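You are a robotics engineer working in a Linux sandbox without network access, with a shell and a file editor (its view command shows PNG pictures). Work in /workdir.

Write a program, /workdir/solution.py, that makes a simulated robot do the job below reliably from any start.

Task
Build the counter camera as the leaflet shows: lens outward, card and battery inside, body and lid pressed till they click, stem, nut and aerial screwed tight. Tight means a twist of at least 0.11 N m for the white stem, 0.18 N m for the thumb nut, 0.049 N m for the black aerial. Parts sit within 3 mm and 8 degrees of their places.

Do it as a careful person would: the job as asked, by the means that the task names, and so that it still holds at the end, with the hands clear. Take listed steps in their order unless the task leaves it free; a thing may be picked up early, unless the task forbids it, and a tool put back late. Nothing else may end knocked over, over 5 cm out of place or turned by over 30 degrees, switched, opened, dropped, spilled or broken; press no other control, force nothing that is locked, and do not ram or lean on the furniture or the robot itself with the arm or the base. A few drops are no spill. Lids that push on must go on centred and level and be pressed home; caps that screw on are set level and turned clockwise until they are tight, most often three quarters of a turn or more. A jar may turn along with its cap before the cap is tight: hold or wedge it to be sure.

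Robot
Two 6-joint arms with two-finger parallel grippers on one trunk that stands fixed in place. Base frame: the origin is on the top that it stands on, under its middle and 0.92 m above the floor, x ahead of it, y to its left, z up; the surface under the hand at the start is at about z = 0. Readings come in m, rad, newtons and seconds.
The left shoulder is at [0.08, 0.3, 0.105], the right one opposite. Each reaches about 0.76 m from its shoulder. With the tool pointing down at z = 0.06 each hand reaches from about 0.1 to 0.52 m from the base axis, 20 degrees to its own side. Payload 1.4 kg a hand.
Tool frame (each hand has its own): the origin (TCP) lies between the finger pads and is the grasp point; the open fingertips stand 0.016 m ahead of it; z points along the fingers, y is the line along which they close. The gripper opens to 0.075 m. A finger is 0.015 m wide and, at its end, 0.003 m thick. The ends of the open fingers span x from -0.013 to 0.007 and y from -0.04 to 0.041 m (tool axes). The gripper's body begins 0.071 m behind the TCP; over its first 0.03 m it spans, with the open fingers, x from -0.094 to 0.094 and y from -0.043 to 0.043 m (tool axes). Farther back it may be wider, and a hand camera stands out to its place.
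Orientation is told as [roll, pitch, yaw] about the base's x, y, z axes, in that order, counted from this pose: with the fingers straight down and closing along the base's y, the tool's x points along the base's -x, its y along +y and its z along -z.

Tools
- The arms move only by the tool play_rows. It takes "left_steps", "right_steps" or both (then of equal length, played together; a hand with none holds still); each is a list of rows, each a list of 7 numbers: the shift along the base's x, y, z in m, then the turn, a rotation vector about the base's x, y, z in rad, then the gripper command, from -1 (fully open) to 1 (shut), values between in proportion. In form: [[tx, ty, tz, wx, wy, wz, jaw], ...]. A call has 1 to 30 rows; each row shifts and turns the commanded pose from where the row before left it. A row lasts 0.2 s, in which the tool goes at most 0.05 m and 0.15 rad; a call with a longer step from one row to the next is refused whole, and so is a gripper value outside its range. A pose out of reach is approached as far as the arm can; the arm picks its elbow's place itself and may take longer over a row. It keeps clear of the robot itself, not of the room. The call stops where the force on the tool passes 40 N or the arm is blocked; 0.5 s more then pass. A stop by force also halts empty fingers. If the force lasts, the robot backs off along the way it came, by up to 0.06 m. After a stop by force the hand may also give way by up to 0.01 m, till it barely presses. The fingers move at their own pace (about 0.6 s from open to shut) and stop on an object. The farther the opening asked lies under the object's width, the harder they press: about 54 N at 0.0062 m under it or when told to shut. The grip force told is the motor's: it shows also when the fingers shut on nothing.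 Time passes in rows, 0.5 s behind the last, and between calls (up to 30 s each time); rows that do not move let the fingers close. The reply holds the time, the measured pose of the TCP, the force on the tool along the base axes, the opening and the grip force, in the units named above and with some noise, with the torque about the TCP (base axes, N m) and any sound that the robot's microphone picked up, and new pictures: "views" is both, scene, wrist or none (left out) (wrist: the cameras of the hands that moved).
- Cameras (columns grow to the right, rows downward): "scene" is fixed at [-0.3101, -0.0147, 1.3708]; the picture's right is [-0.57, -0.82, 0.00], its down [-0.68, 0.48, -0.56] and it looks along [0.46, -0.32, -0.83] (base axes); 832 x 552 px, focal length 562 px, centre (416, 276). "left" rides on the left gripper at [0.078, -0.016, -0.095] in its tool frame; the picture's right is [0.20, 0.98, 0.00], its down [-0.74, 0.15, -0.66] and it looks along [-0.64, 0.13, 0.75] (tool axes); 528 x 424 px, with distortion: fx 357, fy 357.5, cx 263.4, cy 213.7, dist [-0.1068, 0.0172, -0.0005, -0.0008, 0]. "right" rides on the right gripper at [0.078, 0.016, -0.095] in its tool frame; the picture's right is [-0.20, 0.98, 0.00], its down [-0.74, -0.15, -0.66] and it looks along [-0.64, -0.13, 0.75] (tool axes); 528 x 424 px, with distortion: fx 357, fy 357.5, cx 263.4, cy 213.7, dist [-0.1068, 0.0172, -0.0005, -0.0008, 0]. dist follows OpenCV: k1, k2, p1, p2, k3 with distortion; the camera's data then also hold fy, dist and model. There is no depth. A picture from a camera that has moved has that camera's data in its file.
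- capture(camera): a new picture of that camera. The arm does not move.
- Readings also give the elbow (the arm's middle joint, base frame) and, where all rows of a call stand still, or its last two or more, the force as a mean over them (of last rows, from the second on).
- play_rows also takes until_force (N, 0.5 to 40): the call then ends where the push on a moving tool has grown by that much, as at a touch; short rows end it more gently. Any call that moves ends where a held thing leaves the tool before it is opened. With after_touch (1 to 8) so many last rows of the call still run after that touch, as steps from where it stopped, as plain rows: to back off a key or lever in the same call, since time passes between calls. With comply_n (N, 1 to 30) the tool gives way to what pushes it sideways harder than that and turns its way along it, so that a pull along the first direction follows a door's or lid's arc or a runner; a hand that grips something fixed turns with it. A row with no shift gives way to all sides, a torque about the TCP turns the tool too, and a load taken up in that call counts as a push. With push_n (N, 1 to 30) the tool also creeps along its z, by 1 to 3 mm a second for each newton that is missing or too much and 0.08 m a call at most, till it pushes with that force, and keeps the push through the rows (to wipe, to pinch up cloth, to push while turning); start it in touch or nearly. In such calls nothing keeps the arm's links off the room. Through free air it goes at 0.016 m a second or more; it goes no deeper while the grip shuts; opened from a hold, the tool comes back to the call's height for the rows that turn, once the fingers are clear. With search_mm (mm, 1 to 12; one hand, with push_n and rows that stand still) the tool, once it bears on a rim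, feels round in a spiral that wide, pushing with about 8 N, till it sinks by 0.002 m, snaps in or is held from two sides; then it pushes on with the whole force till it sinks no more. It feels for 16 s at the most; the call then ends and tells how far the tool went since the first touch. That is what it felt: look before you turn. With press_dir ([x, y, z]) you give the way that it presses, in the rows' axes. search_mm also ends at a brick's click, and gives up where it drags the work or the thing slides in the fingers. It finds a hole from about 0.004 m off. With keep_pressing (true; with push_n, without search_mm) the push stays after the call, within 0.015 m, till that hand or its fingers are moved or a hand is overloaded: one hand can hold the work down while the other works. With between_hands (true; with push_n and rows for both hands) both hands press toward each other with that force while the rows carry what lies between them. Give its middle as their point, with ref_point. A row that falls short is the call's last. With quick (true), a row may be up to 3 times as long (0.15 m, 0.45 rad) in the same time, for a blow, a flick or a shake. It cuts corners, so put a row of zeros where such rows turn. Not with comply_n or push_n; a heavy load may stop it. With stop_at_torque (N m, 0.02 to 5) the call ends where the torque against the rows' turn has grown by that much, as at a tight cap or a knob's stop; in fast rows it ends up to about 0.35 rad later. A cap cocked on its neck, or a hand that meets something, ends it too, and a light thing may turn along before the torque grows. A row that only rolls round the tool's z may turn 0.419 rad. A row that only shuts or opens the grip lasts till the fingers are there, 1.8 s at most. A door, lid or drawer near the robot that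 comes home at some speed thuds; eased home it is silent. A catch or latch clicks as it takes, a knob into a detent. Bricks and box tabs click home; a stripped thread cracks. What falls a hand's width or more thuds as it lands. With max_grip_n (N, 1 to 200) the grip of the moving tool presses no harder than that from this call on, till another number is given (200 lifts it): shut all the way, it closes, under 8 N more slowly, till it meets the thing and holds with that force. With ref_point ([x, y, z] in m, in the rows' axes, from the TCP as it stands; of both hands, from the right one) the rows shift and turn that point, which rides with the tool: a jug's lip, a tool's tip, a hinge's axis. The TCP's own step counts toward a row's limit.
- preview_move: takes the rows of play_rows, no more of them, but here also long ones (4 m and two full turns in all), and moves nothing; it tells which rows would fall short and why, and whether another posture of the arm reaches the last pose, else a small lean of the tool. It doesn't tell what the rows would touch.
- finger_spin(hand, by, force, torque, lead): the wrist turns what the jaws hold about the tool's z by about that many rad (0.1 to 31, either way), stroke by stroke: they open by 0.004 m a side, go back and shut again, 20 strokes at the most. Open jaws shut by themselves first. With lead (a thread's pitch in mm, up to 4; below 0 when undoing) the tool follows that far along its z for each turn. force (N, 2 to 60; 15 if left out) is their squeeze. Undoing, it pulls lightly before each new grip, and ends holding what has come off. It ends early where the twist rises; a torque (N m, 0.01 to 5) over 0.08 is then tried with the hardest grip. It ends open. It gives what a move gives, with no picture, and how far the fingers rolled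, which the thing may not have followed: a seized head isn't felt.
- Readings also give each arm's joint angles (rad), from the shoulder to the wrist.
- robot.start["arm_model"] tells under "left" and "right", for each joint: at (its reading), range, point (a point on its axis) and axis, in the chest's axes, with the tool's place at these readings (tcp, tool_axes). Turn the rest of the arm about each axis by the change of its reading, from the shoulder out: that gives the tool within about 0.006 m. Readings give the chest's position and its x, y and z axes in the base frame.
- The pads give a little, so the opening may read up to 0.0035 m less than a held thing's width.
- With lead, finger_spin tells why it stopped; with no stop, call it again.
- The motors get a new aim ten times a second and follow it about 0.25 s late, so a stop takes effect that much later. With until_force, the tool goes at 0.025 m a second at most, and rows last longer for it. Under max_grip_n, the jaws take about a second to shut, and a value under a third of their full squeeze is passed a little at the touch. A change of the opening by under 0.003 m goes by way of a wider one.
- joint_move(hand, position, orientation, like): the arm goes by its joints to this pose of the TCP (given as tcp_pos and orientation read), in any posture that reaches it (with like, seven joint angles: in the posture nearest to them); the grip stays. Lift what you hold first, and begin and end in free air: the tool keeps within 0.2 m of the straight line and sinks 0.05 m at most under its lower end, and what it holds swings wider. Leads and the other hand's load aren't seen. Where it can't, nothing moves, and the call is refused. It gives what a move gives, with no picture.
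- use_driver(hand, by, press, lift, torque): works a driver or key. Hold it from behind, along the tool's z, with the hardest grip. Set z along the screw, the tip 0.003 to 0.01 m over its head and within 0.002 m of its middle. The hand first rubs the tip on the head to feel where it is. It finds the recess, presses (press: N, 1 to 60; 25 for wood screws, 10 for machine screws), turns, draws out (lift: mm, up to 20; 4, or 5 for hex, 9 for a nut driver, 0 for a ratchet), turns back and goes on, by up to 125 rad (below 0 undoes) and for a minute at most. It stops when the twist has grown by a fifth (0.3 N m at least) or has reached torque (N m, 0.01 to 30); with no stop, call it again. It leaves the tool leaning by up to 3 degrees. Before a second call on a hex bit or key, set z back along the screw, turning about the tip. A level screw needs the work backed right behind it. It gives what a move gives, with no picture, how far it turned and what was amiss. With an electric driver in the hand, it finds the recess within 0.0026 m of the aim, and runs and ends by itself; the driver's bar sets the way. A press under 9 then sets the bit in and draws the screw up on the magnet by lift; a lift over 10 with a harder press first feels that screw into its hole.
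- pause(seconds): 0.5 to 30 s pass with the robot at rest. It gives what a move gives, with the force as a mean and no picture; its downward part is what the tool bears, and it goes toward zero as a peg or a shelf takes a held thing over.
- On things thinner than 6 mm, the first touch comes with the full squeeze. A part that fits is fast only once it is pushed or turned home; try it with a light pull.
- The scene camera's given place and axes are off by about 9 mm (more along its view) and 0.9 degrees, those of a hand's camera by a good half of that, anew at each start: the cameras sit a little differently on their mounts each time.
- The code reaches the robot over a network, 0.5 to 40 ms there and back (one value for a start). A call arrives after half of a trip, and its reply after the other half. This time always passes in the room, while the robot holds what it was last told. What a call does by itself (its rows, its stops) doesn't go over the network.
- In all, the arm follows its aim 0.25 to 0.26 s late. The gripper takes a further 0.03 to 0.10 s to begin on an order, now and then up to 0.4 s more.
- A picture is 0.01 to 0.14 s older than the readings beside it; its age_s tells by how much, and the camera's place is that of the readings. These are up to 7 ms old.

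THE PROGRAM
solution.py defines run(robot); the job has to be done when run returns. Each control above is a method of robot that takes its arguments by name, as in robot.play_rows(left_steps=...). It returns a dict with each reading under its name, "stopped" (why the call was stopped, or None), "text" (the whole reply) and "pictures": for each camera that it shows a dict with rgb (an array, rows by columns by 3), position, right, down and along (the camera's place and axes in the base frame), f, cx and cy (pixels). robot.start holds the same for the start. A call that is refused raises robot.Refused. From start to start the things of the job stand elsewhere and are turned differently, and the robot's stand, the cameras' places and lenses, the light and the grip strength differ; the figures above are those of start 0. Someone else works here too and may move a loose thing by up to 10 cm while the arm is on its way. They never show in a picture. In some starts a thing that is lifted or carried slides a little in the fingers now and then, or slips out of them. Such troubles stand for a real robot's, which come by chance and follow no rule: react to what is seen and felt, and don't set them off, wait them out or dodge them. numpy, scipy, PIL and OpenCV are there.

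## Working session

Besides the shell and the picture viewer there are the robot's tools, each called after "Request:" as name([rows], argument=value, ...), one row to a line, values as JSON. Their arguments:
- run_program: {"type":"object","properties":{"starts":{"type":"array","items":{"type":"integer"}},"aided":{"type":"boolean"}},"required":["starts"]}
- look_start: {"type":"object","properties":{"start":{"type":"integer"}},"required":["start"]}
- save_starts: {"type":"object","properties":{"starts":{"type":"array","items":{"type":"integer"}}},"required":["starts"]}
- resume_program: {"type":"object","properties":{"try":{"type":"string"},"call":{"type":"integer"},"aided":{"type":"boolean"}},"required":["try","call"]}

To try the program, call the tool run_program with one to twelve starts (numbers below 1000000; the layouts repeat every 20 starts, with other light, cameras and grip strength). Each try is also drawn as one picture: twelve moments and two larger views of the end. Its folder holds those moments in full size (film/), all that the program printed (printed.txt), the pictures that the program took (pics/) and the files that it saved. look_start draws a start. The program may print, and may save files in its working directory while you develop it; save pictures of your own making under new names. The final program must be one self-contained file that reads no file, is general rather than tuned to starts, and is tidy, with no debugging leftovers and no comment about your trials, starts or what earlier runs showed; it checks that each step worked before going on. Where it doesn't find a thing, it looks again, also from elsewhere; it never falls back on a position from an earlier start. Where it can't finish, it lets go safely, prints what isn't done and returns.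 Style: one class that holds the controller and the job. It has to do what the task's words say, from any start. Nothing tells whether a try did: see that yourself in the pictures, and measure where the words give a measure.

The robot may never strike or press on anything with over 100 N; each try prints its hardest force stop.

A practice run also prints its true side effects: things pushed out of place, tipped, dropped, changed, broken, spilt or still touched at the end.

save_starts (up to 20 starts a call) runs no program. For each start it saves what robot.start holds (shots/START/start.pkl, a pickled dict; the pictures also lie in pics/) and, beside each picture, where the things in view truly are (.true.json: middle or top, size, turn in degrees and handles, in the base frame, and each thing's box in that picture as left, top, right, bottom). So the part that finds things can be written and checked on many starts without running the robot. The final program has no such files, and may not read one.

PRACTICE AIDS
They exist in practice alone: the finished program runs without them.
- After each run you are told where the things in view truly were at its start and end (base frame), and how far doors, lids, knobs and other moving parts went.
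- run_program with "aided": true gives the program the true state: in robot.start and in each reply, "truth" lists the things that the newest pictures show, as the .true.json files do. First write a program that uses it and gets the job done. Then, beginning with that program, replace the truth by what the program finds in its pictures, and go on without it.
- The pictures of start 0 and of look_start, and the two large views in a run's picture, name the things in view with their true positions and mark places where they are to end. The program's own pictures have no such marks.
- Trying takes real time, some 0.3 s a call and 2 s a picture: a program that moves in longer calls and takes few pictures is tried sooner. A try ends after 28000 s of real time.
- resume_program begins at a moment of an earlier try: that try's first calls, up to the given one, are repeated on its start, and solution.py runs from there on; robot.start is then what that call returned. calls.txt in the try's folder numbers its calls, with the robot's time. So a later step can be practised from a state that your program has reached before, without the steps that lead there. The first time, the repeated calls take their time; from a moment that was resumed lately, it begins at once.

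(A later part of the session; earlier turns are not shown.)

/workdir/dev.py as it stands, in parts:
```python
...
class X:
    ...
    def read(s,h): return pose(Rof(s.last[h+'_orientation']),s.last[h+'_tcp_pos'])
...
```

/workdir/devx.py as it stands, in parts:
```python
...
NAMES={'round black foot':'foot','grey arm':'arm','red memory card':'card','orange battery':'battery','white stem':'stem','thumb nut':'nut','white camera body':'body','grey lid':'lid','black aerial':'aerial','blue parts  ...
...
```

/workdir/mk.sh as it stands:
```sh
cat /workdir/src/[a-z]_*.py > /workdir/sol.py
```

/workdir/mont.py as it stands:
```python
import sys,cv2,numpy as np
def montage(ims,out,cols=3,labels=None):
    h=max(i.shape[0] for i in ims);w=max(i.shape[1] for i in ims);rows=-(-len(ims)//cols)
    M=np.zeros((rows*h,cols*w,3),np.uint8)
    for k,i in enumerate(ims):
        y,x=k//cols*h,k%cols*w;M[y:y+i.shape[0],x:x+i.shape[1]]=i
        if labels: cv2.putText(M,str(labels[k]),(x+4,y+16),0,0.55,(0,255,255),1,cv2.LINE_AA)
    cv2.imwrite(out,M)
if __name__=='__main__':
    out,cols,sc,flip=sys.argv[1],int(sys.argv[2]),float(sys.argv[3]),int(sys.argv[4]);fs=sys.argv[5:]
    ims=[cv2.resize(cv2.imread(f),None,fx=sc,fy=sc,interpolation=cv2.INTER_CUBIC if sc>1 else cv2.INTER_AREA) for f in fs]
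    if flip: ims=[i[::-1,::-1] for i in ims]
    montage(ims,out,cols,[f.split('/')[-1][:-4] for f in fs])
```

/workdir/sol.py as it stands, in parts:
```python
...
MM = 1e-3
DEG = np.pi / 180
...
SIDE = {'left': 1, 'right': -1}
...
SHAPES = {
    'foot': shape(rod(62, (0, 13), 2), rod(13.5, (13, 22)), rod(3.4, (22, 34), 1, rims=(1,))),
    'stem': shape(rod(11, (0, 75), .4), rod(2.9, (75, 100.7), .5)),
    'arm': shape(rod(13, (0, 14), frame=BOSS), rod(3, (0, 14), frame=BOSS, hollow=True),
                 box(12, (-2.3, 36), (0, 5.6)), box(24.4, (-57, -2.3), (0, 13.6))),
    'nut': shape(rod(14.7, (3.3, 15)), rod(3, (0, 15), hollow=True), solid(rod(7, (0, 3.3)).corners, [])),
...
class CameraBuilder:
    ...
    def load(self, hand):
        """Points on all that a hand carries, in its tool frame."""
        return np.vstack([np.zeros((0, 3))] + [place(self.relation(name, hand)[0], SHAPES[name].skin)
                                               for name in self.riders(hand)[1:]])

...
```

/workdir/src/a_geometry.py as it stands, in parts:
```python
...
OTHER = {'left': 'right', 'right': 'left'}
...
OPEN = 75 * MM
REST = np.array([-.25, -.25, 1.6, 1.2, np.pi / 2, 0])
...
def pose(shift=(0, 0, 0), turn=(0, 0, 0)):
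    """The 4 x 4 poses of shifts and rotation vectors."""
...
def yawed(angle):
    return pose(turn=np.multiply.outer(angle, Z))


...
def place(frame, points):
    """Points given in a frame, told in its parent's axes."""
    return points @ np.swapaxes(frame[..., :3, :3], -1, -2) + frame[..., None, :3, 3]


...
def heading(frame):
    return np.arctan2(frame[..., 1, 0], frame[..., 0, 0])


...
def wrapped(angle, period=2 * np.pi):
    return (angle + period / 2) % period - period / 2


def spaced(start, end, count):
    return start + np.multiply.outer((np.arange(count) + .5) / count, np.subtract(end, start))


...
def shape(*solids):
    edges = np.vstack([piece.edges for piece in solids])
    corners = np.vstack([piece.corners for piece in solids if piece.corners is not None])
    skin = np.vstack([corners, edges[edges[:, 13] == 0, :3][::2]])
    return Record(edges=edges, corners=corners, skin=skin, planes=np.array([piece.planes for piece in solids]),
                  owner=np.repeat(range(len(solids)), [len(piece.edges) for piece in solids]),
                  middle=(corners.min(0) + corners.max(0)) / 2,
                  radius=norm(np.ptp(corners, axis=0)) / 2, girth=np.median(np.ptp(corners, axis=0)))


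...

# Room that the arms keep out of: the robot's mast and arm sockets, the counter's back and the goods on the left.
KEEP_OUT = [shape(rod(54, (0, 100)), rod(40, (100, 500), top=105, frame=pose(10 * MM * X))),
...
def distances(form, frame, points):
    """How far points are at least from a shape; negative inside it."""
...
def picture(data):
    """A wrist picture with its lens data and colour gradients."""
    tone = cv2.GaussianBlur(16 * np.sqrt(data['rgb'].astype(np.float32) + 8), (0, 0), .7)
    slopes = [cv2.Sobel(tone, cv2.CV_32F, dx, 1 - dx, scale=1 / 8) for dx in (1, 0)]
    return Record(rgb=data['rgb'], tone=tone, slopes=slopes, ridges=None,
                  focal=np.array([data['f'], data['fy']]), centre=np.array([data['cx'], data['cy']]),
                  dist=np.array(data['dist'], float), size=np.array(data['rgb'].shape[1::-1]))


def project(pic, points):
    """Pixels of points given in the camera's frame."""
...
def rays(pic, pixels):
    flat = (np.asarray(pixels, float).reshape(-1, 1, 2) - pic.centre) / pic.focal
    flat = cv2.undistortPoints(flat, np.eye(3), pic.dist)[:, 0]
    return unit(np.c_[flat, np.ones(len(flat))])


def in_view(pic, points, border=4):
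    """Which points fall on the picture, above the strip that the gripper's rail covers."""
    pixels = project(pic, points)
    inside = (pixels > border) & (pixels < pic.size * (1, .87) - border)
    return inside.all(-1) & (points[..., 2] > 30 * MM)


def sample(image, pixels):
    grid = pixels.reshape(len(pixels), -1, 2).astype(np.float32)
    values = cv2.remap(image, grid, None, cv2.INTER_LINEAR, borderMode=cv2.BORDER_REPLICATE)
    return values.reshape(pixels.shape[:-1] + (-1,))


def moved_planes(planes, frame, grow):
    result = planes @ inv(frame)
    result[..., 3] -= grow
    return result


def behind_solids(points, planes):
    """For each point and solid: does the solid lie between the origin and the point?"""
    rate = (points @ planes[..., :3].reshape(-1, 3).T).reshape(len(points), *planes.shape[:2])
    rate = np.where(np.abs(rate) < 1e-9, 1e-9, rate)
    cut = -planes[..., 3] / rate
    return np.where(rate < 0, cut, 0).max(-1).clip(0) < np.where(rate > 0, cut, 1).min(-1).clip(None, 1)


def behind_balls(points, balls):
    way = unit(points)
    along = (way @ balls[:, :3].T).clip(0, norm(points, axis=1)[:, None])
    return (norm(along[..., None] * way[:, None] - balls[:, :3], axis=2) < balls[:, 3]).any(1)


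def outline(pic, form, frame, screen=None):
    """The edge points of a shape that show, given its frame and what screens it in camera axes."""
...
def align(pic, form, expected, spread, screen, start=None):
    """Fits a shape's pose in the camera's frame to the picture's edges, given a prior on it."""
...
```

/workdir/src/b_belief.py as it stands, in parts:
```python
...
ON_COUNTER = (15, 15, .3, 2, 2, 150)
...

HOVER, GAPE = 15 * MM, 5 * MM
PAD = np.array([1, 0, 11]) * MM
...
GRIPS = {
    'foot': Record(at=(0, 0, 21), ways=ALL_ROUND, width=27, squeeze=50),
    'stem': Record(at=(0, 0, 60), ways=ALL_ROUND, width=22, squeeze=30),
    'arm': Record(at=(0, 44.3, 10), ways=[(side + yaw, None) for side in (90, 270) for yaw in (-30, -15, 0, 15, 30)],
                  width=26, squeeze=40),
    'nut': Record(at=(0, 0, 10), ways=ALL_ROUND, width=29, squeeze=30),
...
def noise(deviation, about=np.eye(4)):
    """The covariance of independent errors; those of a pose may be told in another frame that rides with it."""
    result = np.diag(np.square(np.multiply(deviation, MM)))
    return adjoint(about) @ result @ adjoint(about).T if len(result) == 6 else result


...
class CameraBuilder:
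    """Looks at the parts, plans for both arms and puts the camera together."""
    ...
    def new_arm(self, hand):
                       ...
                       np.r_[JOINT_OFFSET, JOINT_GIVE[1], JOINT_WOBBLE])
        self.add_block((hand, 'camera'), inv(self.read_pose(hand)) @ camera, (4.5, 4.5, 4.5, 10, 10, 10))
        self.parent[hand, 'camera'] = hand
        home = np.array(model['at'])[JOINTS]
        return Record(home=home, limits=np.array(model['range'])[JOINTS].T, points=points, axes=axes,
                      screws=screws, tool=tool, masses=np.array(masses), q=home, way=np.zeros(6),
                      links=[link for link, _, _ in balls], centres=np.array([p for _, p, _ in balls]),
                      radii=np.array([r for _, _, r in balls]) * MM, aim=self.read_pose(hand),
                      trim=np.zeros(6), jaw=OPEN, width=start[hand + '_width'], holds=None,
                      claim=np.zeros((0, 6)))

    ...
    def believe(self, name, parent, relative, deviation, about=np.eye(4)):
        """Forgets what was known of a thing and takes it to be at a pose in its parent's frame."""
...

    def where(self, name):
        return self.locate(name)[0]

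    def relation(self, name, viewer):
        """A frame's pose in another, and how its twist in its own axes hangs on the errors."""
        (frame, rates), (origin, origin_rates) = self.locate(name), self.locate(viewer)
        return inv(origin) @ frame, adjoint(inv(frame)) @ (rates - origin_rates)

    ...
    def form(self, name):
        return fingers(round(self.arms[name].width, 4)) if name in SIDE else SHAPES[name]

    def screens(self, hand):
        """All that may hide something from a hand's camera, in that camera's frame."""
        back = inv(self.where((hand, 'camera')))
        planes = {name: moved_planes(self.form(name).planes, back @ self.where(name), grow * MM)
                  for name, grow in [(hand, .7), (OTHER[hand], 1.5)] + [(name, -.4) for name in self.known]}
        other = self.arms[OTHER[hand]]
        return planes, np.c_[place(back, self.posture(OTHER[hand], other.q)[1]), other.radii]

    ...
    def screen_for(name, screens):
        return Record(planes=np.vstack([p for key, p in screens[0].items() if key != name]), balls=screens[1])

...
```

View /workdir/v/a.png

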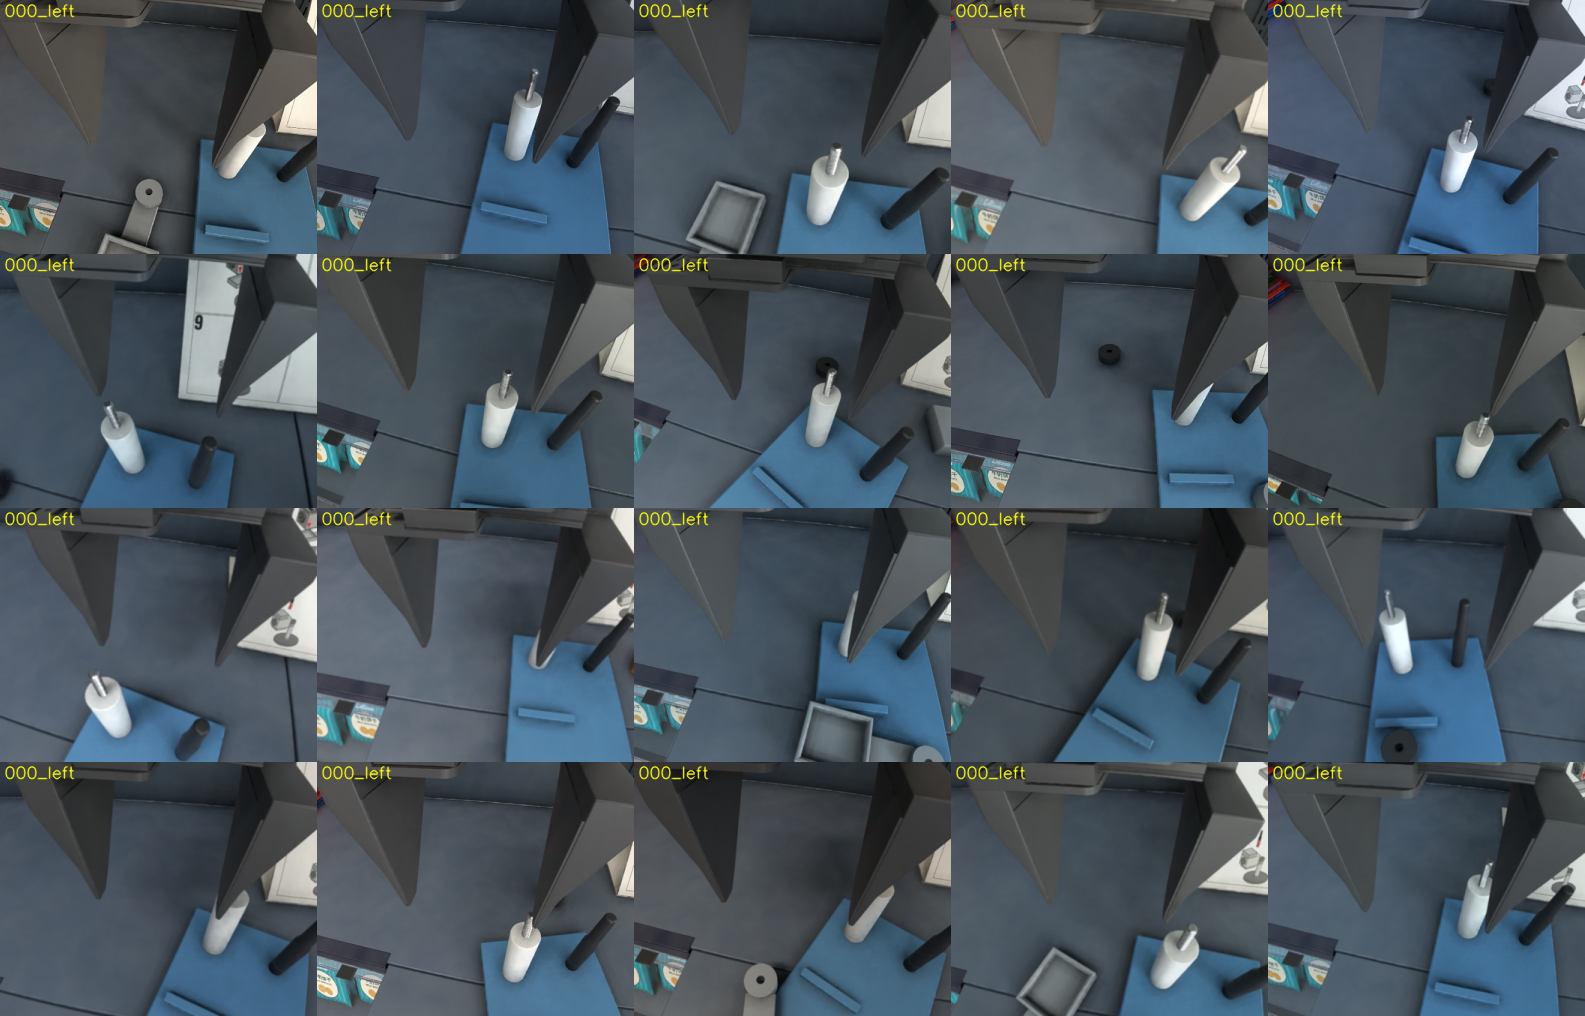

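View /workdir/v/b.png

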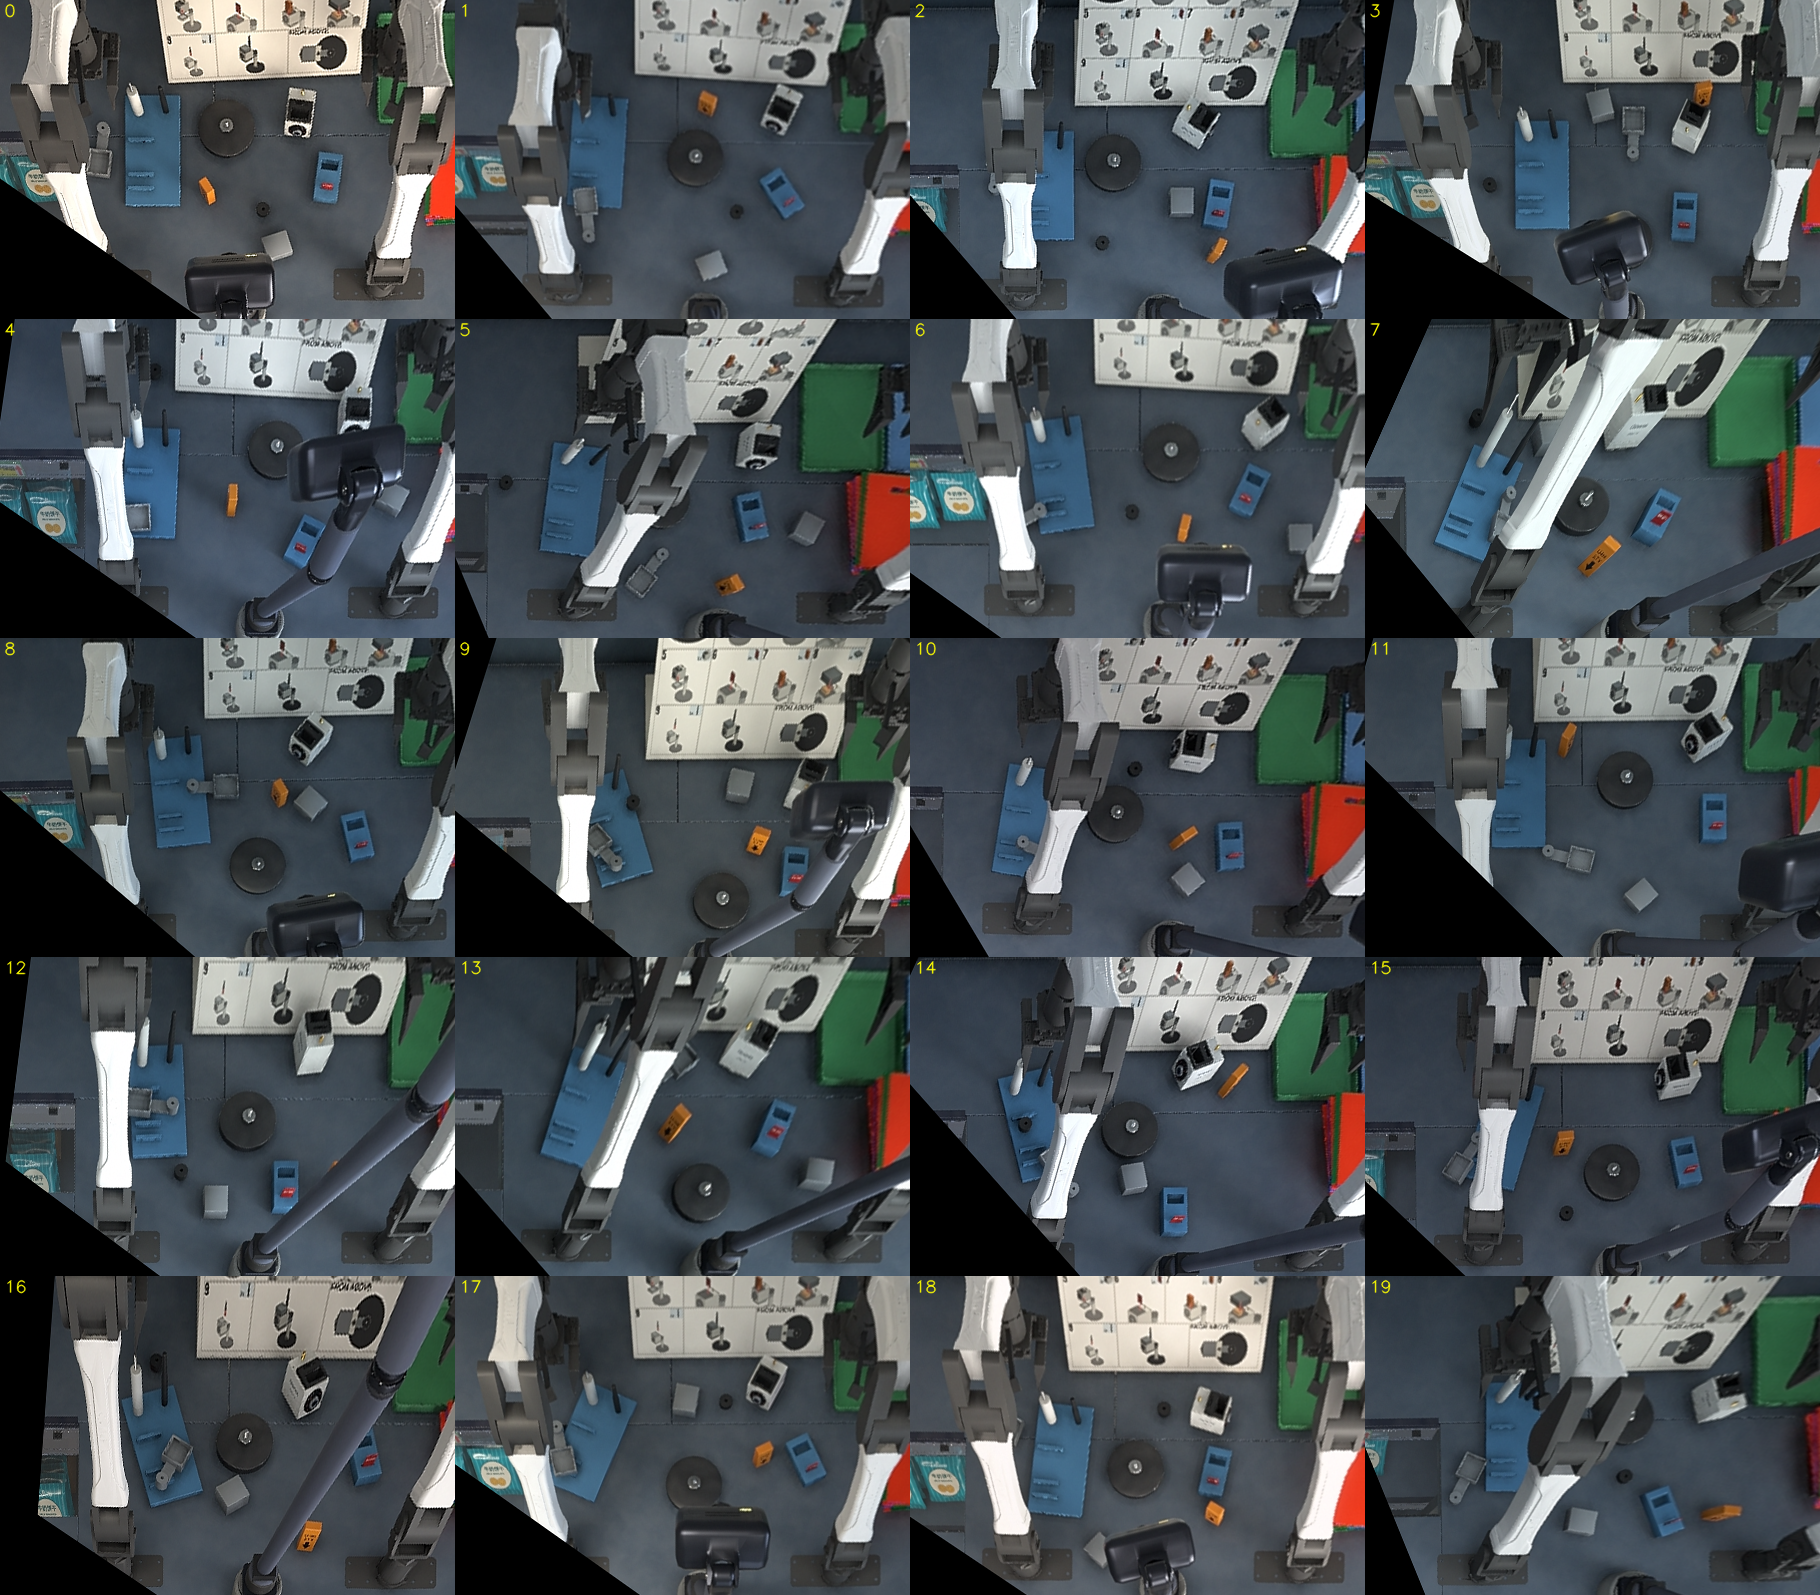

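```bash
cd /workdir; export OMP_NUM_THREADS=1; cat > col.py <<'E'
from tk import *
np.set_printoptions(precision=2)
rng=np.random.default_rng(0)
def inner(form,n=60):
    p=rng.uniform(form.corners.min(0),form.corners.max(0),(4000,3));return p[distances(form,np.eye(4),p)<-.9*MM][:n]
R={}
for s in (0,8,9,12,16,23):
    V,tr,bel=pickle.load(open(f'v/V{s}.pkl','rb'))
    for w in V[::2]:
        G=np.stack(np.meshgrid(np.arange(.05,.6,.015),np.arange(-.3,.45,.015),[0]),-1).reshape(-1,3);P=place(inv(w.C),G);P=P[in_view(w.pic,P)]
        P=P[~behind_solids(P,np.vstack(list(w.screens[0].values()))).any(1)&~behind_balls(P,w.screens[1])]
        if len(P)<60:continue
        im=np.log(cv2.blur(w.pic.rgb,(3,3)).astype(np.float32)+6);v=sample(im,project(w.pic,P))
        c0=np.median(v,0);F=lambda d:np.c_[d.mean(1),d[:,0]-d[:,2],d[:,1]-(d[:,0]+d[:,2])/2]
        R.setdefault('counter',[]).append(F(v-c0));R.setdefault('c0',[]).append(F(c0[None]))
        for k,f in w.fits.items():
            if not f.good or k in SIDE or norm(f.frame[:3,3])<.2:continue
            P=place(f.frame,inner(SHAPES[k]));P=P[in_view(w.pic,P)]
            if len(P):P=P[~behind_solids(P,np.vstack([p for q,p in w.screens[0].items() if q!=k])).any(1)]
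            if len(P):R.setdefault(k,[]).append(F(sample(im,project(w.pic,P))-c0))
for k,v in R.items():
    v=np.vstack(v);print('%-8s'%k,len(v),*np.percentile(v,[3,15,50,85,97],axis=0).T)
E
python3 col.py
```

```text
counter  110358 [-0.56 -0.19  0.    0.25  0.92] [-0.07 -0.03  0.01  0.16  0.27] [-0.02 -0.01  0.    0.01  0.02]
c0       264 [4.2  4.31 4.42 4.53 4.65] [-0.3  -0.27 -0.18 -0.1  -0.01] [-0.01  0.    0.01  0.03  0.04]
body     6651 [-1.65 -0.81  0.36  0.84  0.98] [0.06 0.13 0.19 0.22 0.27] [-0.05 -0.    0.01  0.02  0.03]
foot     5286 [-0.8  -0.54 -0.36 -0.06  0.44] [0.07 0.13 0.16 0.2  0.25] [-0.02 -0.01  0.    0.01  0.02]
battery  5628 [-1.14 -0.53 -0.05  0.26  0.42] [0.57 1.27 1.56 1.8  1.95] [-0.02  0.09  0.18  0.28  0.37]
nut      4492 [-1.48 -0.94 -0.66 -0.49 -0.29] [0.03 0.09 0.14 0.17 0.2 ] [-0.03 -0.01 -0.    0.01  0.02]
block    4906 [-1.1  -0.57  0.1   0.28  0.38] [-0.66 -0.53 -0.48 -0.4  -0.23] [0.02 0.06 0.08 0.1  0.12]
lid      5755 [-0.39  0.1   0.37  0.52  0.64] [0.04 0.09 0.12 0.15 0.18] [-0.01 -0.    0.01  0.01  0.02]
card     2980 [-1.13 -0.67 -0.17  0.23  0.5 ] [0.15 0.41 0.72 1.09 1.39] [-0.66 -0.55 -0.4  -0.26 -0.17]
board    3630 [-0.28 -0.02  0.16  0.27  0.37] [-0.55 -0.53 -0.5  -0.46  0.08] [0.01 0.08 0.09 0.1  0.11]
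arm      2334 [-0.52 -0.11  0.2   0.4   0.5 ] [0.03 0.09 0.12 0.15 0.16] [-0.01 -0.    0.01  0.01  0.02]
stem     5223 [0.27 0.61 0.86 1.05 1.15] [0.07 0.14 0.19 0.23 0.25] [-0.01 -0.    0.01  0.02  0.03]
aerial   6116 [-1.07 -0.84 -0.55 -0.29 -0.06] [-0.14 -0.04  0.07  0.15  0.19] [-0.03 -0.01 -0.    0.01  0.03]
```

```bash
cd /workdir; export OMP_NUM_THREADS=1; cp -r src src_old1; python3 - <<'E'
import re
p='src/a_geometry.py';s=open(p).read()
s=s.replace('''    skin = np.vstack([corners, edges[edges[:, 13] == 0, :3][::2]])
    return Record(edges=edges, corners=corners, skin=skin, planes=np.array([piece.planes for piece in solids]),
                  owner=np.repeat(range(len(solids)), [len(piece.edges) for piece in solids]),
                  middle=(corners.min(0) + corners.max(0)) / 2,
                  radius=norm(np.ptp(corners, axis=0)) / 2, girth=np.median(np.ptp(corners, axis=0)))
''','''    planes, size = np.array([piece.planes for piece in solids]), np.ptp(corners, axis=0)
    cloud = corners.min(0) + np.random.default_rng(0).random((900, 3)) * size
    inside = (np.c_[cloud, np.ones(len(cloud))] @ np.swapaxes(planes, 1, 2)).max(2).min(0) < 0
    return Record(solids=solids, edges=edges, corners=corners, planes=planes,
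                  skin=np.vstack([corners, edges[edges[:, 13] == 0, :3][::2]]),
                  inner=cloud[inside][:50 + int(size.max() / (2 * MM))],
                  owner=np.repeat(range(len(solids)), [len(piece.edges) for piece in solids]),
                  middle=corners.min(0) + size / 2, radius=norm(size) / 2, girth=np.median(size))
''')
s=s.replace('''# Room that the arms keep out of''','''# The colour of each thing against the counter's, as logarithms of lightness, warmth and greenness, and their spread.
BLUE, GREY = ((.1, -.5, .08), (.7, .17, .15)), ((.3, .12, 0), (.33, .12, .08))
COLOURS = {
    'leaflet': ((.85, .2, 0), (.45, .2, .1)),
    'board': BLUE,
    'block': BLUE,
    'foot': ((-.42, .16, 0), (.33, .13, .08)),
    'body': ((.7, .2, 0), (.55, .15, .08)),
    'stem': ((.9, .2, 0), (.45, .15, .08)),
    'arm': GREY,
    'lid': GREY,
    'battery': ((0, 1.55, .18), (1.2, .6, .25)),
    'aerial': ((-.75, .08, 0), (.5, .22, .1)),
    'nut': ((-.8, .13, 0), (.45, .17, .1)),
    'card': ((-.2, .8, -.45), (1., .7, .28)),
}
TINTS = np.array([[1 / 3, 1, -.5], [1 / 3, 0, 1], [1 / 3, -1, -.5]], np.float32)

# Room that the arms keep out of''')
s=s.replace('''    return Record(rgb=data['rgb'], tone=tone, slopes=slopes, ridges=None,
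''','''    return Record(rgb=data['rgb'], slopes=slopes, ridges=None,
                  tints=np.log(cv2.blur(data['rgb'], (3, 3)) + np.float32(6)) @ TINTS,
''')
s=s.replace('''def moved_planes(''','''def likeness(name, tints):
    """How well tints, told against the counter's, match a thing's colour: 0 to 1."""
    middle, spread = np.array(COLOURS[name], np.float32)
    return np.exp(-.7 * np.square(np.square((tints - middle) / spread).sum(-1)))


def silhouette(pic, form, frame):
    """The pixels that a shape covers, given its frame in camera axes, with a little to spare."""
    mask = np.zeros(pic.size[::-1], np.uint8)
    for piece in form.solids:
        if piece.corners is not None:
            cloud = place(frame, np.linspace(piece.corners[:, None], piece.corners, 5).reshape(-1, 3))
            cloud = cloud[norm(cloud[:, :2], axis=1) < 1.3 * cloud[:, 2]]
            if len(cloud) > 2:
                cv2.fillConvexPoly(mask, cv2.convexHull(project(pic, cloud).astype(np.int32)), 1)
    return cv2.dilate(mask, np.ones((7, 7))) > 0


def moved_planes(''')
open(p,'w').write(s)
E
cat > src/b_find.py <<'E'

    # ------------------------------------------------------------ finding

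    def balance(self, hand, pic, screens):
        """Tells a picture's tints against those of the bare counter."""
        bare = self.unhidden(pic, place(inv(self.where((hand, 'camera'))), COUNTER), screens)
        samples = self.arms[hand].counter_tints
        if len(bare) > 25:
            samples.append(np.median(sample(pic.tints, project(pic, bare)), axis=0))
        pic.tints -= np.median(samples[-3:] or pic.tints.reshape(-1, 3), axis=0)

    def unhidden(self, pic, points, screens, name=None):
        points, screen = points[in_view(pic, points)], self.screen_for(name, screens)
        return points[~behind_solids(points, screen.planes).any(1) & ~behind_balls(points, screen.balls)]

    def is_gone(self, name, hand, pic, screens):
        """Tells whether a picture shows a thing's place well, and nothing of its colour there."""
        inner = SHAPES[name].inner
        points = self.unhidden(pic, place(self.relation(name, (hand, 'camera'))[0], inner), screens, name)
        return len(points) > .4 * len(inner) and likeness(name, sample(pic.tints, project(pic, points))).mean() < .12

    def explained(self, hand, pic):
        """The pixels that show the fingers or a thing whose place is known."""
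        back = inv(self.where((hand, 'camera')))
        mask = silhouette(pic, self.form(hand), back @ self.where(hand))
        mask[int(.87 * len(mask)):] = True
        for name in self.known:
            if self.root(name) not in self.doubted:
                covered = silhouette(pic, SHAPES[name], back @ self.where(name))
                mask[covered] |= likeness(name, pic.tints[covered]) > .3 if name in HOLDERS else True
        return mask

    def guesses(self, name, hand, pic, explained):
        """A few poses on the counter at which a thing would cover a patch of its own colour."""
        form, camera, draw = SHAPES[name], self.where((hand, 'camera')), self.random
        match = likeness(name, pic.tints) * ~explained
        reach = int(form.radius * pic.focal[0] / 80 / MM) | 1
        evidence = np.where(explained, 0, match - .3 - .8 * cv2.blur(match, (reach, reach), None, None, 0))
        pixels = np.argwhere(evidence > .15)[:, ::-1]
        if len(pixels) < 30:
            return []

        def score(frames):
            points = place(inv(camera) @ frames, form.inner).reshape(-1, len(form.inner), 3)
            values = sample(evidence, project(pic, points))[..., 0] * in_view(pic, points)
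            return values.mean(1).reshape(frames.shape[:-2])

        count, rests = 1500, self.rests(name)
        frames = yawed(draw.uniform(0, 2 * np.pi, count)) @ draw.choice(rests, count)
        anchors = place(frames, draw.choice(form.inner, (count, 1)))[:, 0]
        sight = rays(pic, draw.choice(pixels, count)) @ camera[:3, :3].T
        lengths = (anchors[:, 2] - camera[2, 3]) / np.minimum(sight[:, 2], -1e-6)
        frames[:, :3, 3] += camera[:3, 3] + sight * lengths[:, None] - anchors
        frames = frames[(lengths > .08) & (lengths < .5) & self.may_stand(name, frames)]
        seeds = []
        if len(frames):
            frames = frames[np.argsort(-score(frames))]
        while len(frames) and len(seeds) < 6:
            seeds.append(frames[0])
            middles = place(frames, form.middle[None])[:, 0]
            frames = frames[norm(middles - middles[0], axis=1) > .6 * form.girth]
        if not seeds:
            return []
        seeds = np.array(seeds)
        for scale in (.2, .1, .06, .03):
            steps = draw.normal(size=(3, len(seeds), 50, 1)) * scale * (np.arange(50) > 0)[:, None]
            middles = place(seeds, form.middle[None])
            nudges = pose(middles + form.girth * (steps[0] * X + steps[1] * Y), 2 * steps[2] * Z) @ pose(-middles)
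            trials = nudges @ seeds[:, None]
            seeds = trials[np.arange(len(seeds)), score(trials).argmax(1)]
        scores = score(seeds)
        return [seeds[k] for k in np.argsort(-scores)[:3] if scores[k] > (.02 if name in HOLDERS else .1)]

    def rests(self, name):
        return [np.eye(4)]

    def may_stand(self, name, frames):
        """Which poses of a thing lie on the counter's free part."""
        middles = place(frames, SHAPES[name].middle[None])[:, 0]
        free = (np.abs(middles[:, 1]) < .56) & (middles[:, 0] > .02) & (middles[:, 0] < .7)
        if name == 'leaflet':
            return free & (frames[:, 0, 1] > .8)
        for other in self.known:
            if other != 'board' and self.root(other) not in self.doubted and (name, other) != ('card', 'block'):
                free &= distances(SHAPES[other], self.where(other), middles) > 0
        return free

    def spot(self, name, hand, pic, screens, explained):
        """Searches a picture for a thing whose place is not known; tells whether it is there."""
        form, camera = SHAPES[name], self.where((hand, 'camera'))
        screens = {key: p for key, p in screens[0].items() if self.root(key) not in self.doubted}, screens[1]
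        found = []
        for guess in self.guesses(name, hand, pic, explained):
            middle = place(guess, form.middle[None])[0]
            around = middle * (1, 1, 0) + yawed(spaced(0, 2 * np.pi, 24))[:, :3, 0] * (form.girth + 5 * MM)
            blue = likeness('board', sample(pic.tints, project(pic, place(inv(camera), around)))).mean()
            raised = name in GRIPS and name not in ('foot', 'body') and blue > .1
            lean = 150 if raised and middle[2] < 15 * MM else 20
            for turn in np.linspace(0, 2 * np.pi, LOOK_ALIKES.get(name, 1), endpoint=False):
                expected = inv(camera) @ pose(middle, turn * Z) @ pose(-middle) @ guess
                expected = pose(expected[:3, 3] * -raised * 8 * MM / camera[2, 3]) @ expected
                along = np.r_[(inv(expected)[:3, 3] - form.middle) * .04, 0, 0, 0]
                wander = 1.5 + form.radius * 40
                spread = np.outer(along, along) + noise((wander, wander, wander, lean + 20, lean + 20, 150),
                                                        inv(guess) @ pose(middle))
                fit = align(pic, form, expected, spread, self.screen_for(name, screens))
                if fit is not None:
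                    points = self.unhidden(pic, place(fit.frame, form.inner), screens, name)
                    fit.shown = len(points) / len(form.inner)
                    fit.colour = likeness(name, sample(pic.tints, project(pic, points))).mean() if len(points) else 0
                    fit.blur = inv(fit.information + inv(100 * spread))
                    fit.raised, fit.lean, fit.guess = raised, lean, guess
                    found.append(fit)
        return found
E
cat > patch1.py <<'E'
p='src/b_belief.py';s=open(p).read()
s=s.replace("trim=np.zeros(6), jaw=OPEN,","trim=np.zeros(6), tied=False, counter_tints=[], jaw=OPEN,")
s=s.replace('''HOVER, GAPE =''','''COUNTER = np.stack(np.meshgrid(np.arange(.07, .6, .02), np.arange(-.32, .5, .02), [0]), -1).reshape(-1, 3)
HOLDERS = ('leaflet', 'board', 'block')
# In how many turns a thing looks much the same at first sight.
LOOK_ALIKES = {'board': 2, 'block': 2, 'body': 8, 'lid': 4, 'arm': 2, 'battery': 4, 'card': 4}

HOVER, GAPE =''')
s=s.replace('''    def where(self, name):''','''    def root(self, name):
        """The thing that stands on the counter and carries this one."""
        return self.root(self.parent[name]) if self.parent.get(name) in SHAPES else name

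    def where(self, name):''')
open(p,'w').write(s)
E
python3 patch1.py; sh mk.sh
cat > det.py <<'E'
"""score spot() on recorded pictures: every thing is unknown in turn, larger ones known"""
from tk import *
from devx import tpose as tp
import collections
out=[]
for s in map(int,sys.argv[1:]):
    V,tr,bel=pickle.load(open(f'v/V{s}.pkl','rb'));L=pickle.load(open(f'runs/005_start{s}/log.pkl','rb'))
    T={NAMES.get(o['name'],o['name']):o for n,k,r in L for o in r.get('truth',[])}
    if 'camera leaflet' in T:bel['leaflet']=tp(T['camera leaflet'])
    if 'leaflet' in T:bel['leaflet']=tp(T['leaflet'])
    if 'arm' not in bel:bel['arm']=tp(T['arm'])
    c=CameraBuilder(Record(start=L[0][2]));del L
    for i,w in enumerate(V):
        if w.C[2,3]<.2 or i%2:continue
        c.arms[w.hand].q=w.q;c.arms[w.hand].width=.075;c.arms[OTHER[w.hand]].q=REST
        c.value[w.hand,'base']=w.C@inv(c.where((w.hand,'camera')))@c.value[w.hand,'base']
        pic=picture(dict(rgb=w.pic.rgb,f=w.pic.focal[0],fy=w.pic.focal[1],cx=w.pic.centre[0],cy=w.pic.centre[1],dist=w.pic.dist))
        c.known=[];c.doubted=set(SHAPES);sc=c.screens(w.hand);c.balance(w.hand,pic,sc)
        for name in COLOURS:
            t=time.time();sc=c.screens(w.hand);f=c.spot(name,w.hand,pic,sc,c.explained(w.hand,pic));t=time.time()-t
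            P=place(inv(w.C)@bel[name],SHAPES[name].inner);vis=len(c.unhidden(pic,P,w.screens,name))/len(P)
            per={'foot':1e-3,'stem':1e-3,'nut':1e-3,'aerial':1e-3,'lid':np.pi,'battery':np.pi,'card':np.pi}.get(name,2*np.pi)
            R=[]
            for g in f:
                F=w.C@g.frame;m=SHAPES[name].middle[None]
                R.append(Record(q=g.quality,n=g.count,col=g.colour,shown=g.shown,blur=np.sqrt(g.blur.diagonal()),d=norm((place(F,m)-place(bel[name],m))),yaw=abs(wrapped(heading(F)-heading(bel[name]),per)),F=F,guess=g.guess))
            out.append(Record(s=s,i=i,name=name,vis=vis,dist=norm(P.mean(0)),R=R,t=t))
            c.believe(name,None,bel[name],ON_COUNTER)
pickle.dump(out,open('/tmp/det_%s.pkl'%sys.argv[1],'wb'))
E
time (python3 det.py 0 8 9 & python3 det.py 12 16 23; wait)
```

```text
Traceback (most recent call last):
  File "/workdir/det.py", line 20, in <module>
    t=time.time();sc=c.screens(w.hand);f=c.spot(name,w.hand,pic,sc,c.explained(w.hand,pic));t=time.time()-t
                                         ~~~~~~^^^^^^^^^^^^^^^^^^^^^^^^^^^^^^^^^^^^^^^^^^^^
  File "/workdir/sol.py", line 912, in spot
    expected = pose(expected[:3, 3] * -raised * 8 * MM / camera[2, 3]) @ expected
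                                      ^^^^^^^
TypeError: The numpy boolean negative, the `-` operator, is not supported, use the `~` operator or the logical_not function instead.
Traceback (most recent call last):
  File "/workdir/det.py", line 20, in <module>
    t=time.time();sc=c.screens(w.hand);f=c.spot(name,w.hand,pic,sc,c.explained(w.hand,pic));t=time.time()-t
                                         ~~~~~~^^^^^^^^^^^^^^^^^^^^^^^^^^^^^^^^^^^^^^^^^^^^
  File "/workdir/sol.py", line 912, in spot
    expected = pose(expected[:3, 3] * -raised * 8 * MM / camera[2, 3]) @ expected
                                      ^^^^^^^
TypeError: The numpy boolean negative, the `-` operator, is not supported, use the `~` operator or the logical_not function instead.

real	0m3.006s
user	0m4.062s
sys	0m0.472s
```

```bash
cd /workdir; export OMP_NUM_THREADS=1; sed -i 's/expected\[:3, 3\] \* -raised \* 8 \* MM/expected[:3, 3] * raised * -8 * MM/' src/b_find.py; sh mk.sh; time (python3 det.py 0 8 9 & python3 det.py 12 16 23; wait)
cat > det2.py <<'E'
from tk import *
np.set_printoptions(precision=2)
O=pickle.load(open('/tmp/det_0.pkl','rb'))+pickle.load(open('/tmp/det_12.pkl','rb'))
for name in COLOURS:
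    o=[x for x in O if x.name==name];v=[x for x in o if x.vis>(.15 if name=='leaflet' else .3 if name=='card' else .7) and x.dist<.45]
    lim=.03 if name=='leaflet' else .012
    ok=lambda r:r.d<lim and r.yaw<.2
    best=lambda x:max(x.R,key=lambda r:r.q-3/r.n)
    G=[best(x) for x in o if x.R and ok(best(x))];B=[(x,best(x)) for x in o if x.R and not ok(best(x))]
    print('%-8s pics %d vis %d anyok %d bestok %d  t %.2f'%(name,len(o),len(v),sum(any(map(ok,x.R)) for x in v),sum(bool(x.R) and ok(best(x)) for x in v),np.mean([x.t for x in o])))
    if G:print('     good q',np.percentile([r.q for r in G],[5,25,50]),'n',np.percentile([r.n for r in G],[5,25,50]),'col',np.percentile([r.col for r in G],[5,25,50]),'shown',np.percentile([r.shown for r in G],[5,25,50]))
    B.sort(key=lambda b:-(b[1].q-3/b[1].n))
    print('     bad',len(B),*['[%d.%d q%.2f n%d c%.2f s%.2f d%d y%d]'%(x.s,x.i,r.q,r.n,r.col,r.shown,r.d*1e3,r.yaw/DEG) for x,r in B[:5]])
E
python3 det2.py
```

```text
leaflet  pics 200 vis 38 anyok 3 bestok 1  t 0.34
     good q [0.55 0.76 0.79] n [13.2 18.  24. ] col [0.65 0.74 0.76] shown [0.07 0.12 0.13]
     bad 146 [12.48 q0.92 n26 c0.80 s0.40 d325 y41] [12.72 q0.90 n30 c0.85 s0.68 d219 y33] [16.14 q0.87 n27 c0.83 s0.95 d320 y47] [9.76 q0.90 n20 c0.72 s0.07 d60 y5] [23.48 q0.86 n22 c0.86 s0.78 d164 y41]
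board    pics 200 vis 34 anyok 30 bestok 28  t 0.43
     good q [0.41 0.58 0.73] n [ 31.45  88.65 167.7 ] col [0.64 0.74 0.84] shown [0.29 0.51 0.79]
     bad 111 [9.56 q1.00 n18 c0.67 s0.14 d351 y111] [12.60 q0.94 n23 c0.84 s0.21 d143 y89] [0.42 q0.93 n27 c0.75 s0.13 d99 y89] [12.10 q0.92 n29 c0.85 s0.28 d23 y0] [16.42 q0.95 n21 c1.00 s0.09 d5 y179]
block    pics 200 vis 55 anyok 52 bestok 50  t 0.11
     good q [0.82 0.9  0.94] n [ 38.2  95.2 108.1] col [0.47 0.7  0.78] shown [0.27 0.92 1.  ]
     bad 31 [0.6 q1.00 n39 c0.56 s0.41 d2 y179] [9.54 q0.96 n49 c0.81 s0.64 d0 y179] [9.50 q0.96 n29 c0.86 s0.16 d14 y179] [0.36 q0.92 n30 c0.67 s0.14 d25 y88] [16.36 q0.95 n21 c0.56 s0.13 d28 y88]
foot     pics 200 vis 55 anyok 45 bestok 45  t 0.12
     good q [0.7  0.79 0.83] n [ 26.73  71.15 125.6 ] col [0.54 0.71 0.82] shown [0.24 0.6  0.89]
     bad 71 [0.26 q1.00 n20 c0.76 s0.12 d20 y0] [0.64 q0.86 n57 c0.70 s0.39 d13 y0] [23.36 q0.96 n13 c0.00 s0.01 d504 y0] [8.6 q0.81 n29 c0.15 s0.12 d456 y0] [9.70 q0.95 n11 c0.00 s0.00 d460 y0]
body     pics 200 vis 71 anyok 47 bestok 44  t 0.75
     good q [0.7  0.79 0.85] n [ 88.69 141.1  193.6 ] col [0.37 0.49 0.66] shown [0.46 0.84 1.  ]
     bad 118 [8.62 q0.95 n45 c0.85 s0.39 d34 y179] [8.74 q0.97 n33 c0.73 s0.08 d37 y175] [12.74 q0.94 n46 c0.76 s0.16 d19 y89] [16.16 q1.00 n23 c0.00 s0.00 d281 y132] [12.0 q0.94 n37 c0.73 s0.08 d25 y89]
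stem     pics 200 vis 61 anyok 58 bestok 58  t 0.10
     good q [0.76 0.84 0.89] n [65.1 85.8 87.1] col [0.56 0.75 0.9 ] shown [0.82 0.97 0.98]
     bad 53 [0.72 q0.94 n72 c0.71 s0.90 d17 y0] [8.78 q0.84 n83 c0.71 s0.92 d15 y0] [8.82 q0.86 n28 c0.62 s0.72 d15 y0] [0.48 q0.75 n32 c0.73 s0.57 d501 y0] [0.62 q0.64 n42 c0.27 s0.70 d120 y0]
arm      pics 200 vis 54 anyok 32 bestok 32  t 0.28
     good q [0.79 0.88 0.9 ] n [ 72.2 110.4 143.7] col [0.6  0.67 0.72] shown [0.37 0.74 0.98]
     bad 137 [0.74 q0.96 n34 c0.80 s0.31 d40 y91] [16.20 q0.89 n52 c0.57 s0.37 d23 y1] [9.52 q0.91 n37 c0.90 s0.21 d361 y40] [9.2 q0.87 n44 c0.99 s0.45 d353 y131] [12.10 q0.93 n22 c0.99 s0.03 d15 y22]
lid      pics 200 vis 59 anyok 40 bestok 34  t 0.25
     good q [0.78 0.88 0.95] n [37.  53.5 80.5] col [0.68 0.79 0.87] shown [0.41 0.69 1.  ]
     bad 120 [23.44 q0.99 n56 c0.60 s0.82 d15 y88] [9.2 q0.99 n41 c0.93 s0.55 d8 y87] [12.4 q1.00 n33 c0.97 s0.23 d23 y89] [8.2 q1.00 n31 c0.96 s0.17 d36 y89] [23.8 q0.90 n87 c0.76 s1.00 d22 y83]
battery  pics 200 vis 58 anyok 58 bestok 58  t 0.13
     good q [0.87 0.97 0.98] n [26.1  55.55 65.  ] col [0.68 0.79 0.87] shown [0.31 0.96 1.  ]
     bad 7 [16.42 q0.99 n28 c0.66 s0.47 d31 y1] [0.72 q1.00 n25 c0.61 s0.26 d27 y0] [0.70 q0.87 n63 c0.86 s0.78 d82 y35] [8.74 q0.86 n16 c0.66 s0.45 d13 y88] [9.60 q0.69 n65 c0.33 s1.00 d22 y62]
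aerial   pics 200 vis 72 anyok 57 bestok 56  t 0.13
     good q [0.88 0.95 0.98] n [52.94 75.72 82.5 ] col [0.65 0.73 0.78] shown [0.76 0.99 1.  ]
     bad 137 [8.52 q0.96 n61 c0.89 s0.96 d16 y0] [9.24 q0.94 n68 c0.66 s0.81 d72 y0] [8.88 q0.94 n57 c0.90 s0.70 d20 y0] [8.54 q0.94 n35 c0.95 s0.41 d123 y0] [9.54 q0.89 n40 c0.79 s0.76 d344 y0]
nut      pics 200 vis 53 anyok 41 bestok 41  t 0.10
     good q [0.82 0.9  0.93] n [20.68 39.35 51.9 ] col [0.63 0.82 0.88] shown [0.41 0.86 1.  ]
     bad 121 [8.64 q0.97 n52 c0.74 s1.00 d12 y0] [8.78 q0.97 n52 c0.79 s1.00 d21 y0] [16.52 q0.94 n52 c0.95 s1.00 d18 y0] [8.82 q0.98 n28 c0.90 s0.73 d12 y0] [16.20 q0.93 n52 c0.79 s1.00 d13 y0]
card     pics 200 vis 58 anyok 44 bestok 38  t 0.09
     good q [0.71 0.83 0.88] n [19.9 24.5 26.8] col [0.51 0.66 0.81] shown [0.49 0.59 0.63]
     bad 24 [12.52 q1.00 n22 c0.90 s0.23 d21 y0] [16.62 q1.00 n18 c0.00 s1.00 d28 y89] [8.74 q0.90 n42 c0.79 s1.00 d14 y0] [0.42 q0.93 n24 c0.76 s0.56 d12 y1] [12.36 q0.93 n22 c0.60 s0.42 d13 y0]
real	4m52.672s
user	9m27.739s
sys	0m0.791s
```

```bash
cd /workdir; export OMP_NUM_THREADS=1; cat > det2.py <<'E'
from tk import *
from devx import tpose as tp
from mont import montage
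np.set_printoptions(precision=2)
O=pickle.load(open('/tmp/det_0.pkl','rb'))+pickle.load(open('/tmp/det_12.pkl','rb'))
VV={s:pickle.load(open(f'v/V{s}.pkl','rb')) for s in(0,8,9,12,16,23)}
def crop(x,rs,name):
    w=VV[x.s][0][x.i];im=w.pic.rgb[...,::-1].copy();im=(255*(im/255.)**.7).astype(np.uint8)
    for r,col in rs:
        for u,v in outline(w.pic,SHAPES[name],inv(w.C)@r).pixels:cv2.circle(im,(int(u),int(v)),1,col,-1)
    return cv2.resize(im[::-1,::-1],None,fx=.6,fy=.6,interpolation=cv2.INTER_AREA)
ims=[];lab=[]
for name in COLOURS:
    if name=='leaflet':continue
    o=[x for x in O if x.name==name];v=[x for x in o if x.vis>(.4 if name=='card' else .85) and x.dist<.42]
    ok=lambda r:r.d<.025 and r.yaw<.2
    def acc(x):
        R=[r for r in x.R if r.col>.3 and r.q>.62+5/r.n]
        if not R:return None
        b=max(R,key=lambda r:r.q-5/r.n)
        return b if b.shown>{'board':.55,'card':.4}.get(name,.8) else None
    A=[(x,acc(x)) for x in o if acc(x)];B=[(x,r) for x,r in A if not ok(r)];M=[x for x in v if not acc(x)]
    print('%-8s vis %d accepted %d false %d missed %d'%(name,len(v),len(A),len(B),len(M)),*['[%d.%d q%.2f n%d c%.2f s%.2f d%d y%d]'%(x.s,x.i,r.q,r.n,r.col,r.shown,r.d*1e3,r.yaw/DEG) for x,r in B[:4]])
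    for x,r in B[:2]:ims.append(crop(x,[(r.F,(0,0,255))],name));lab.append('FALSE %s %d.%d'%(name,x.s,x.i))
    for x in M[::max(1,len(M)//3)][:3]:ims.append(crop(x,[(r.guess,(0,255,255)) for r in x.R[::LOOK_ALIKES.get(name,1)]],name));lab.append('miss %s %d.%d'%(name,x.s,x.i))
montage(ims[:36],'v/a.png',6,lab)
E
python3 det2.py
```

```text
board    vis 19 accepted 29 false 3 missed 12 [8.2 q0.79 n91 c0.82 s0.62 d75 y1] [12.72 q0.66 n135 c0.60 s0.57 d54 y0] [16.68 q0.75 n60 c0.90 s0.58 d789 y159]
block    vis 49 accepted 53 false 0 missed 3
foot     vis 44 accepted 42 false 0 missed 9
body     vis 55 accepted 46 false 1 missed 21 [8.54 q0.67 n119 c0.50 s0.91 d11 y85]
stem     vis 60 accepted 63 false 0 missed 2
arm      vis 39 accepted 31 false 2 missed 11 [23.28 q0.68 n131 c0.67 s0.98 d113 y163] [23.66 q0.71 n108 c0.86 s0.88 d120 y164]
lid      vis 51 accepted 42 false 9 missed 14 [0.50 q0.89 n81 c0.71 s1.00 d30 y89] [8.50 q0.69 n87 c0.82 s1.00 d3 y88] [9.54 q0.89 n87 c0.82 s1.00 d15 y83] [9.72 q0.70 n67 c0.63 s0.97 d12 y88]
battery  vis 55 accepted 58 false 0 missed 2
aerial   vis 62 accepted 67 false 9 missed 9 [0.82 q0.80 n77 c0.63 s1.00 d351 y0] [8.20 q0.78 n83 c0.99 s1.00 d486 y0] [9.24 q0.94 n68 c0.66 s0.81 d72 y0] [9.44 q0.76 n59 c0.81 s1.00 d67 y0]
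nut      vis 48 accepted 50 false 0 missed 8
card     vis 57 accepted 40 false 1 missed 23 [16.54 q0.89 n40 c0.84 s1.00 d324 y15]
```

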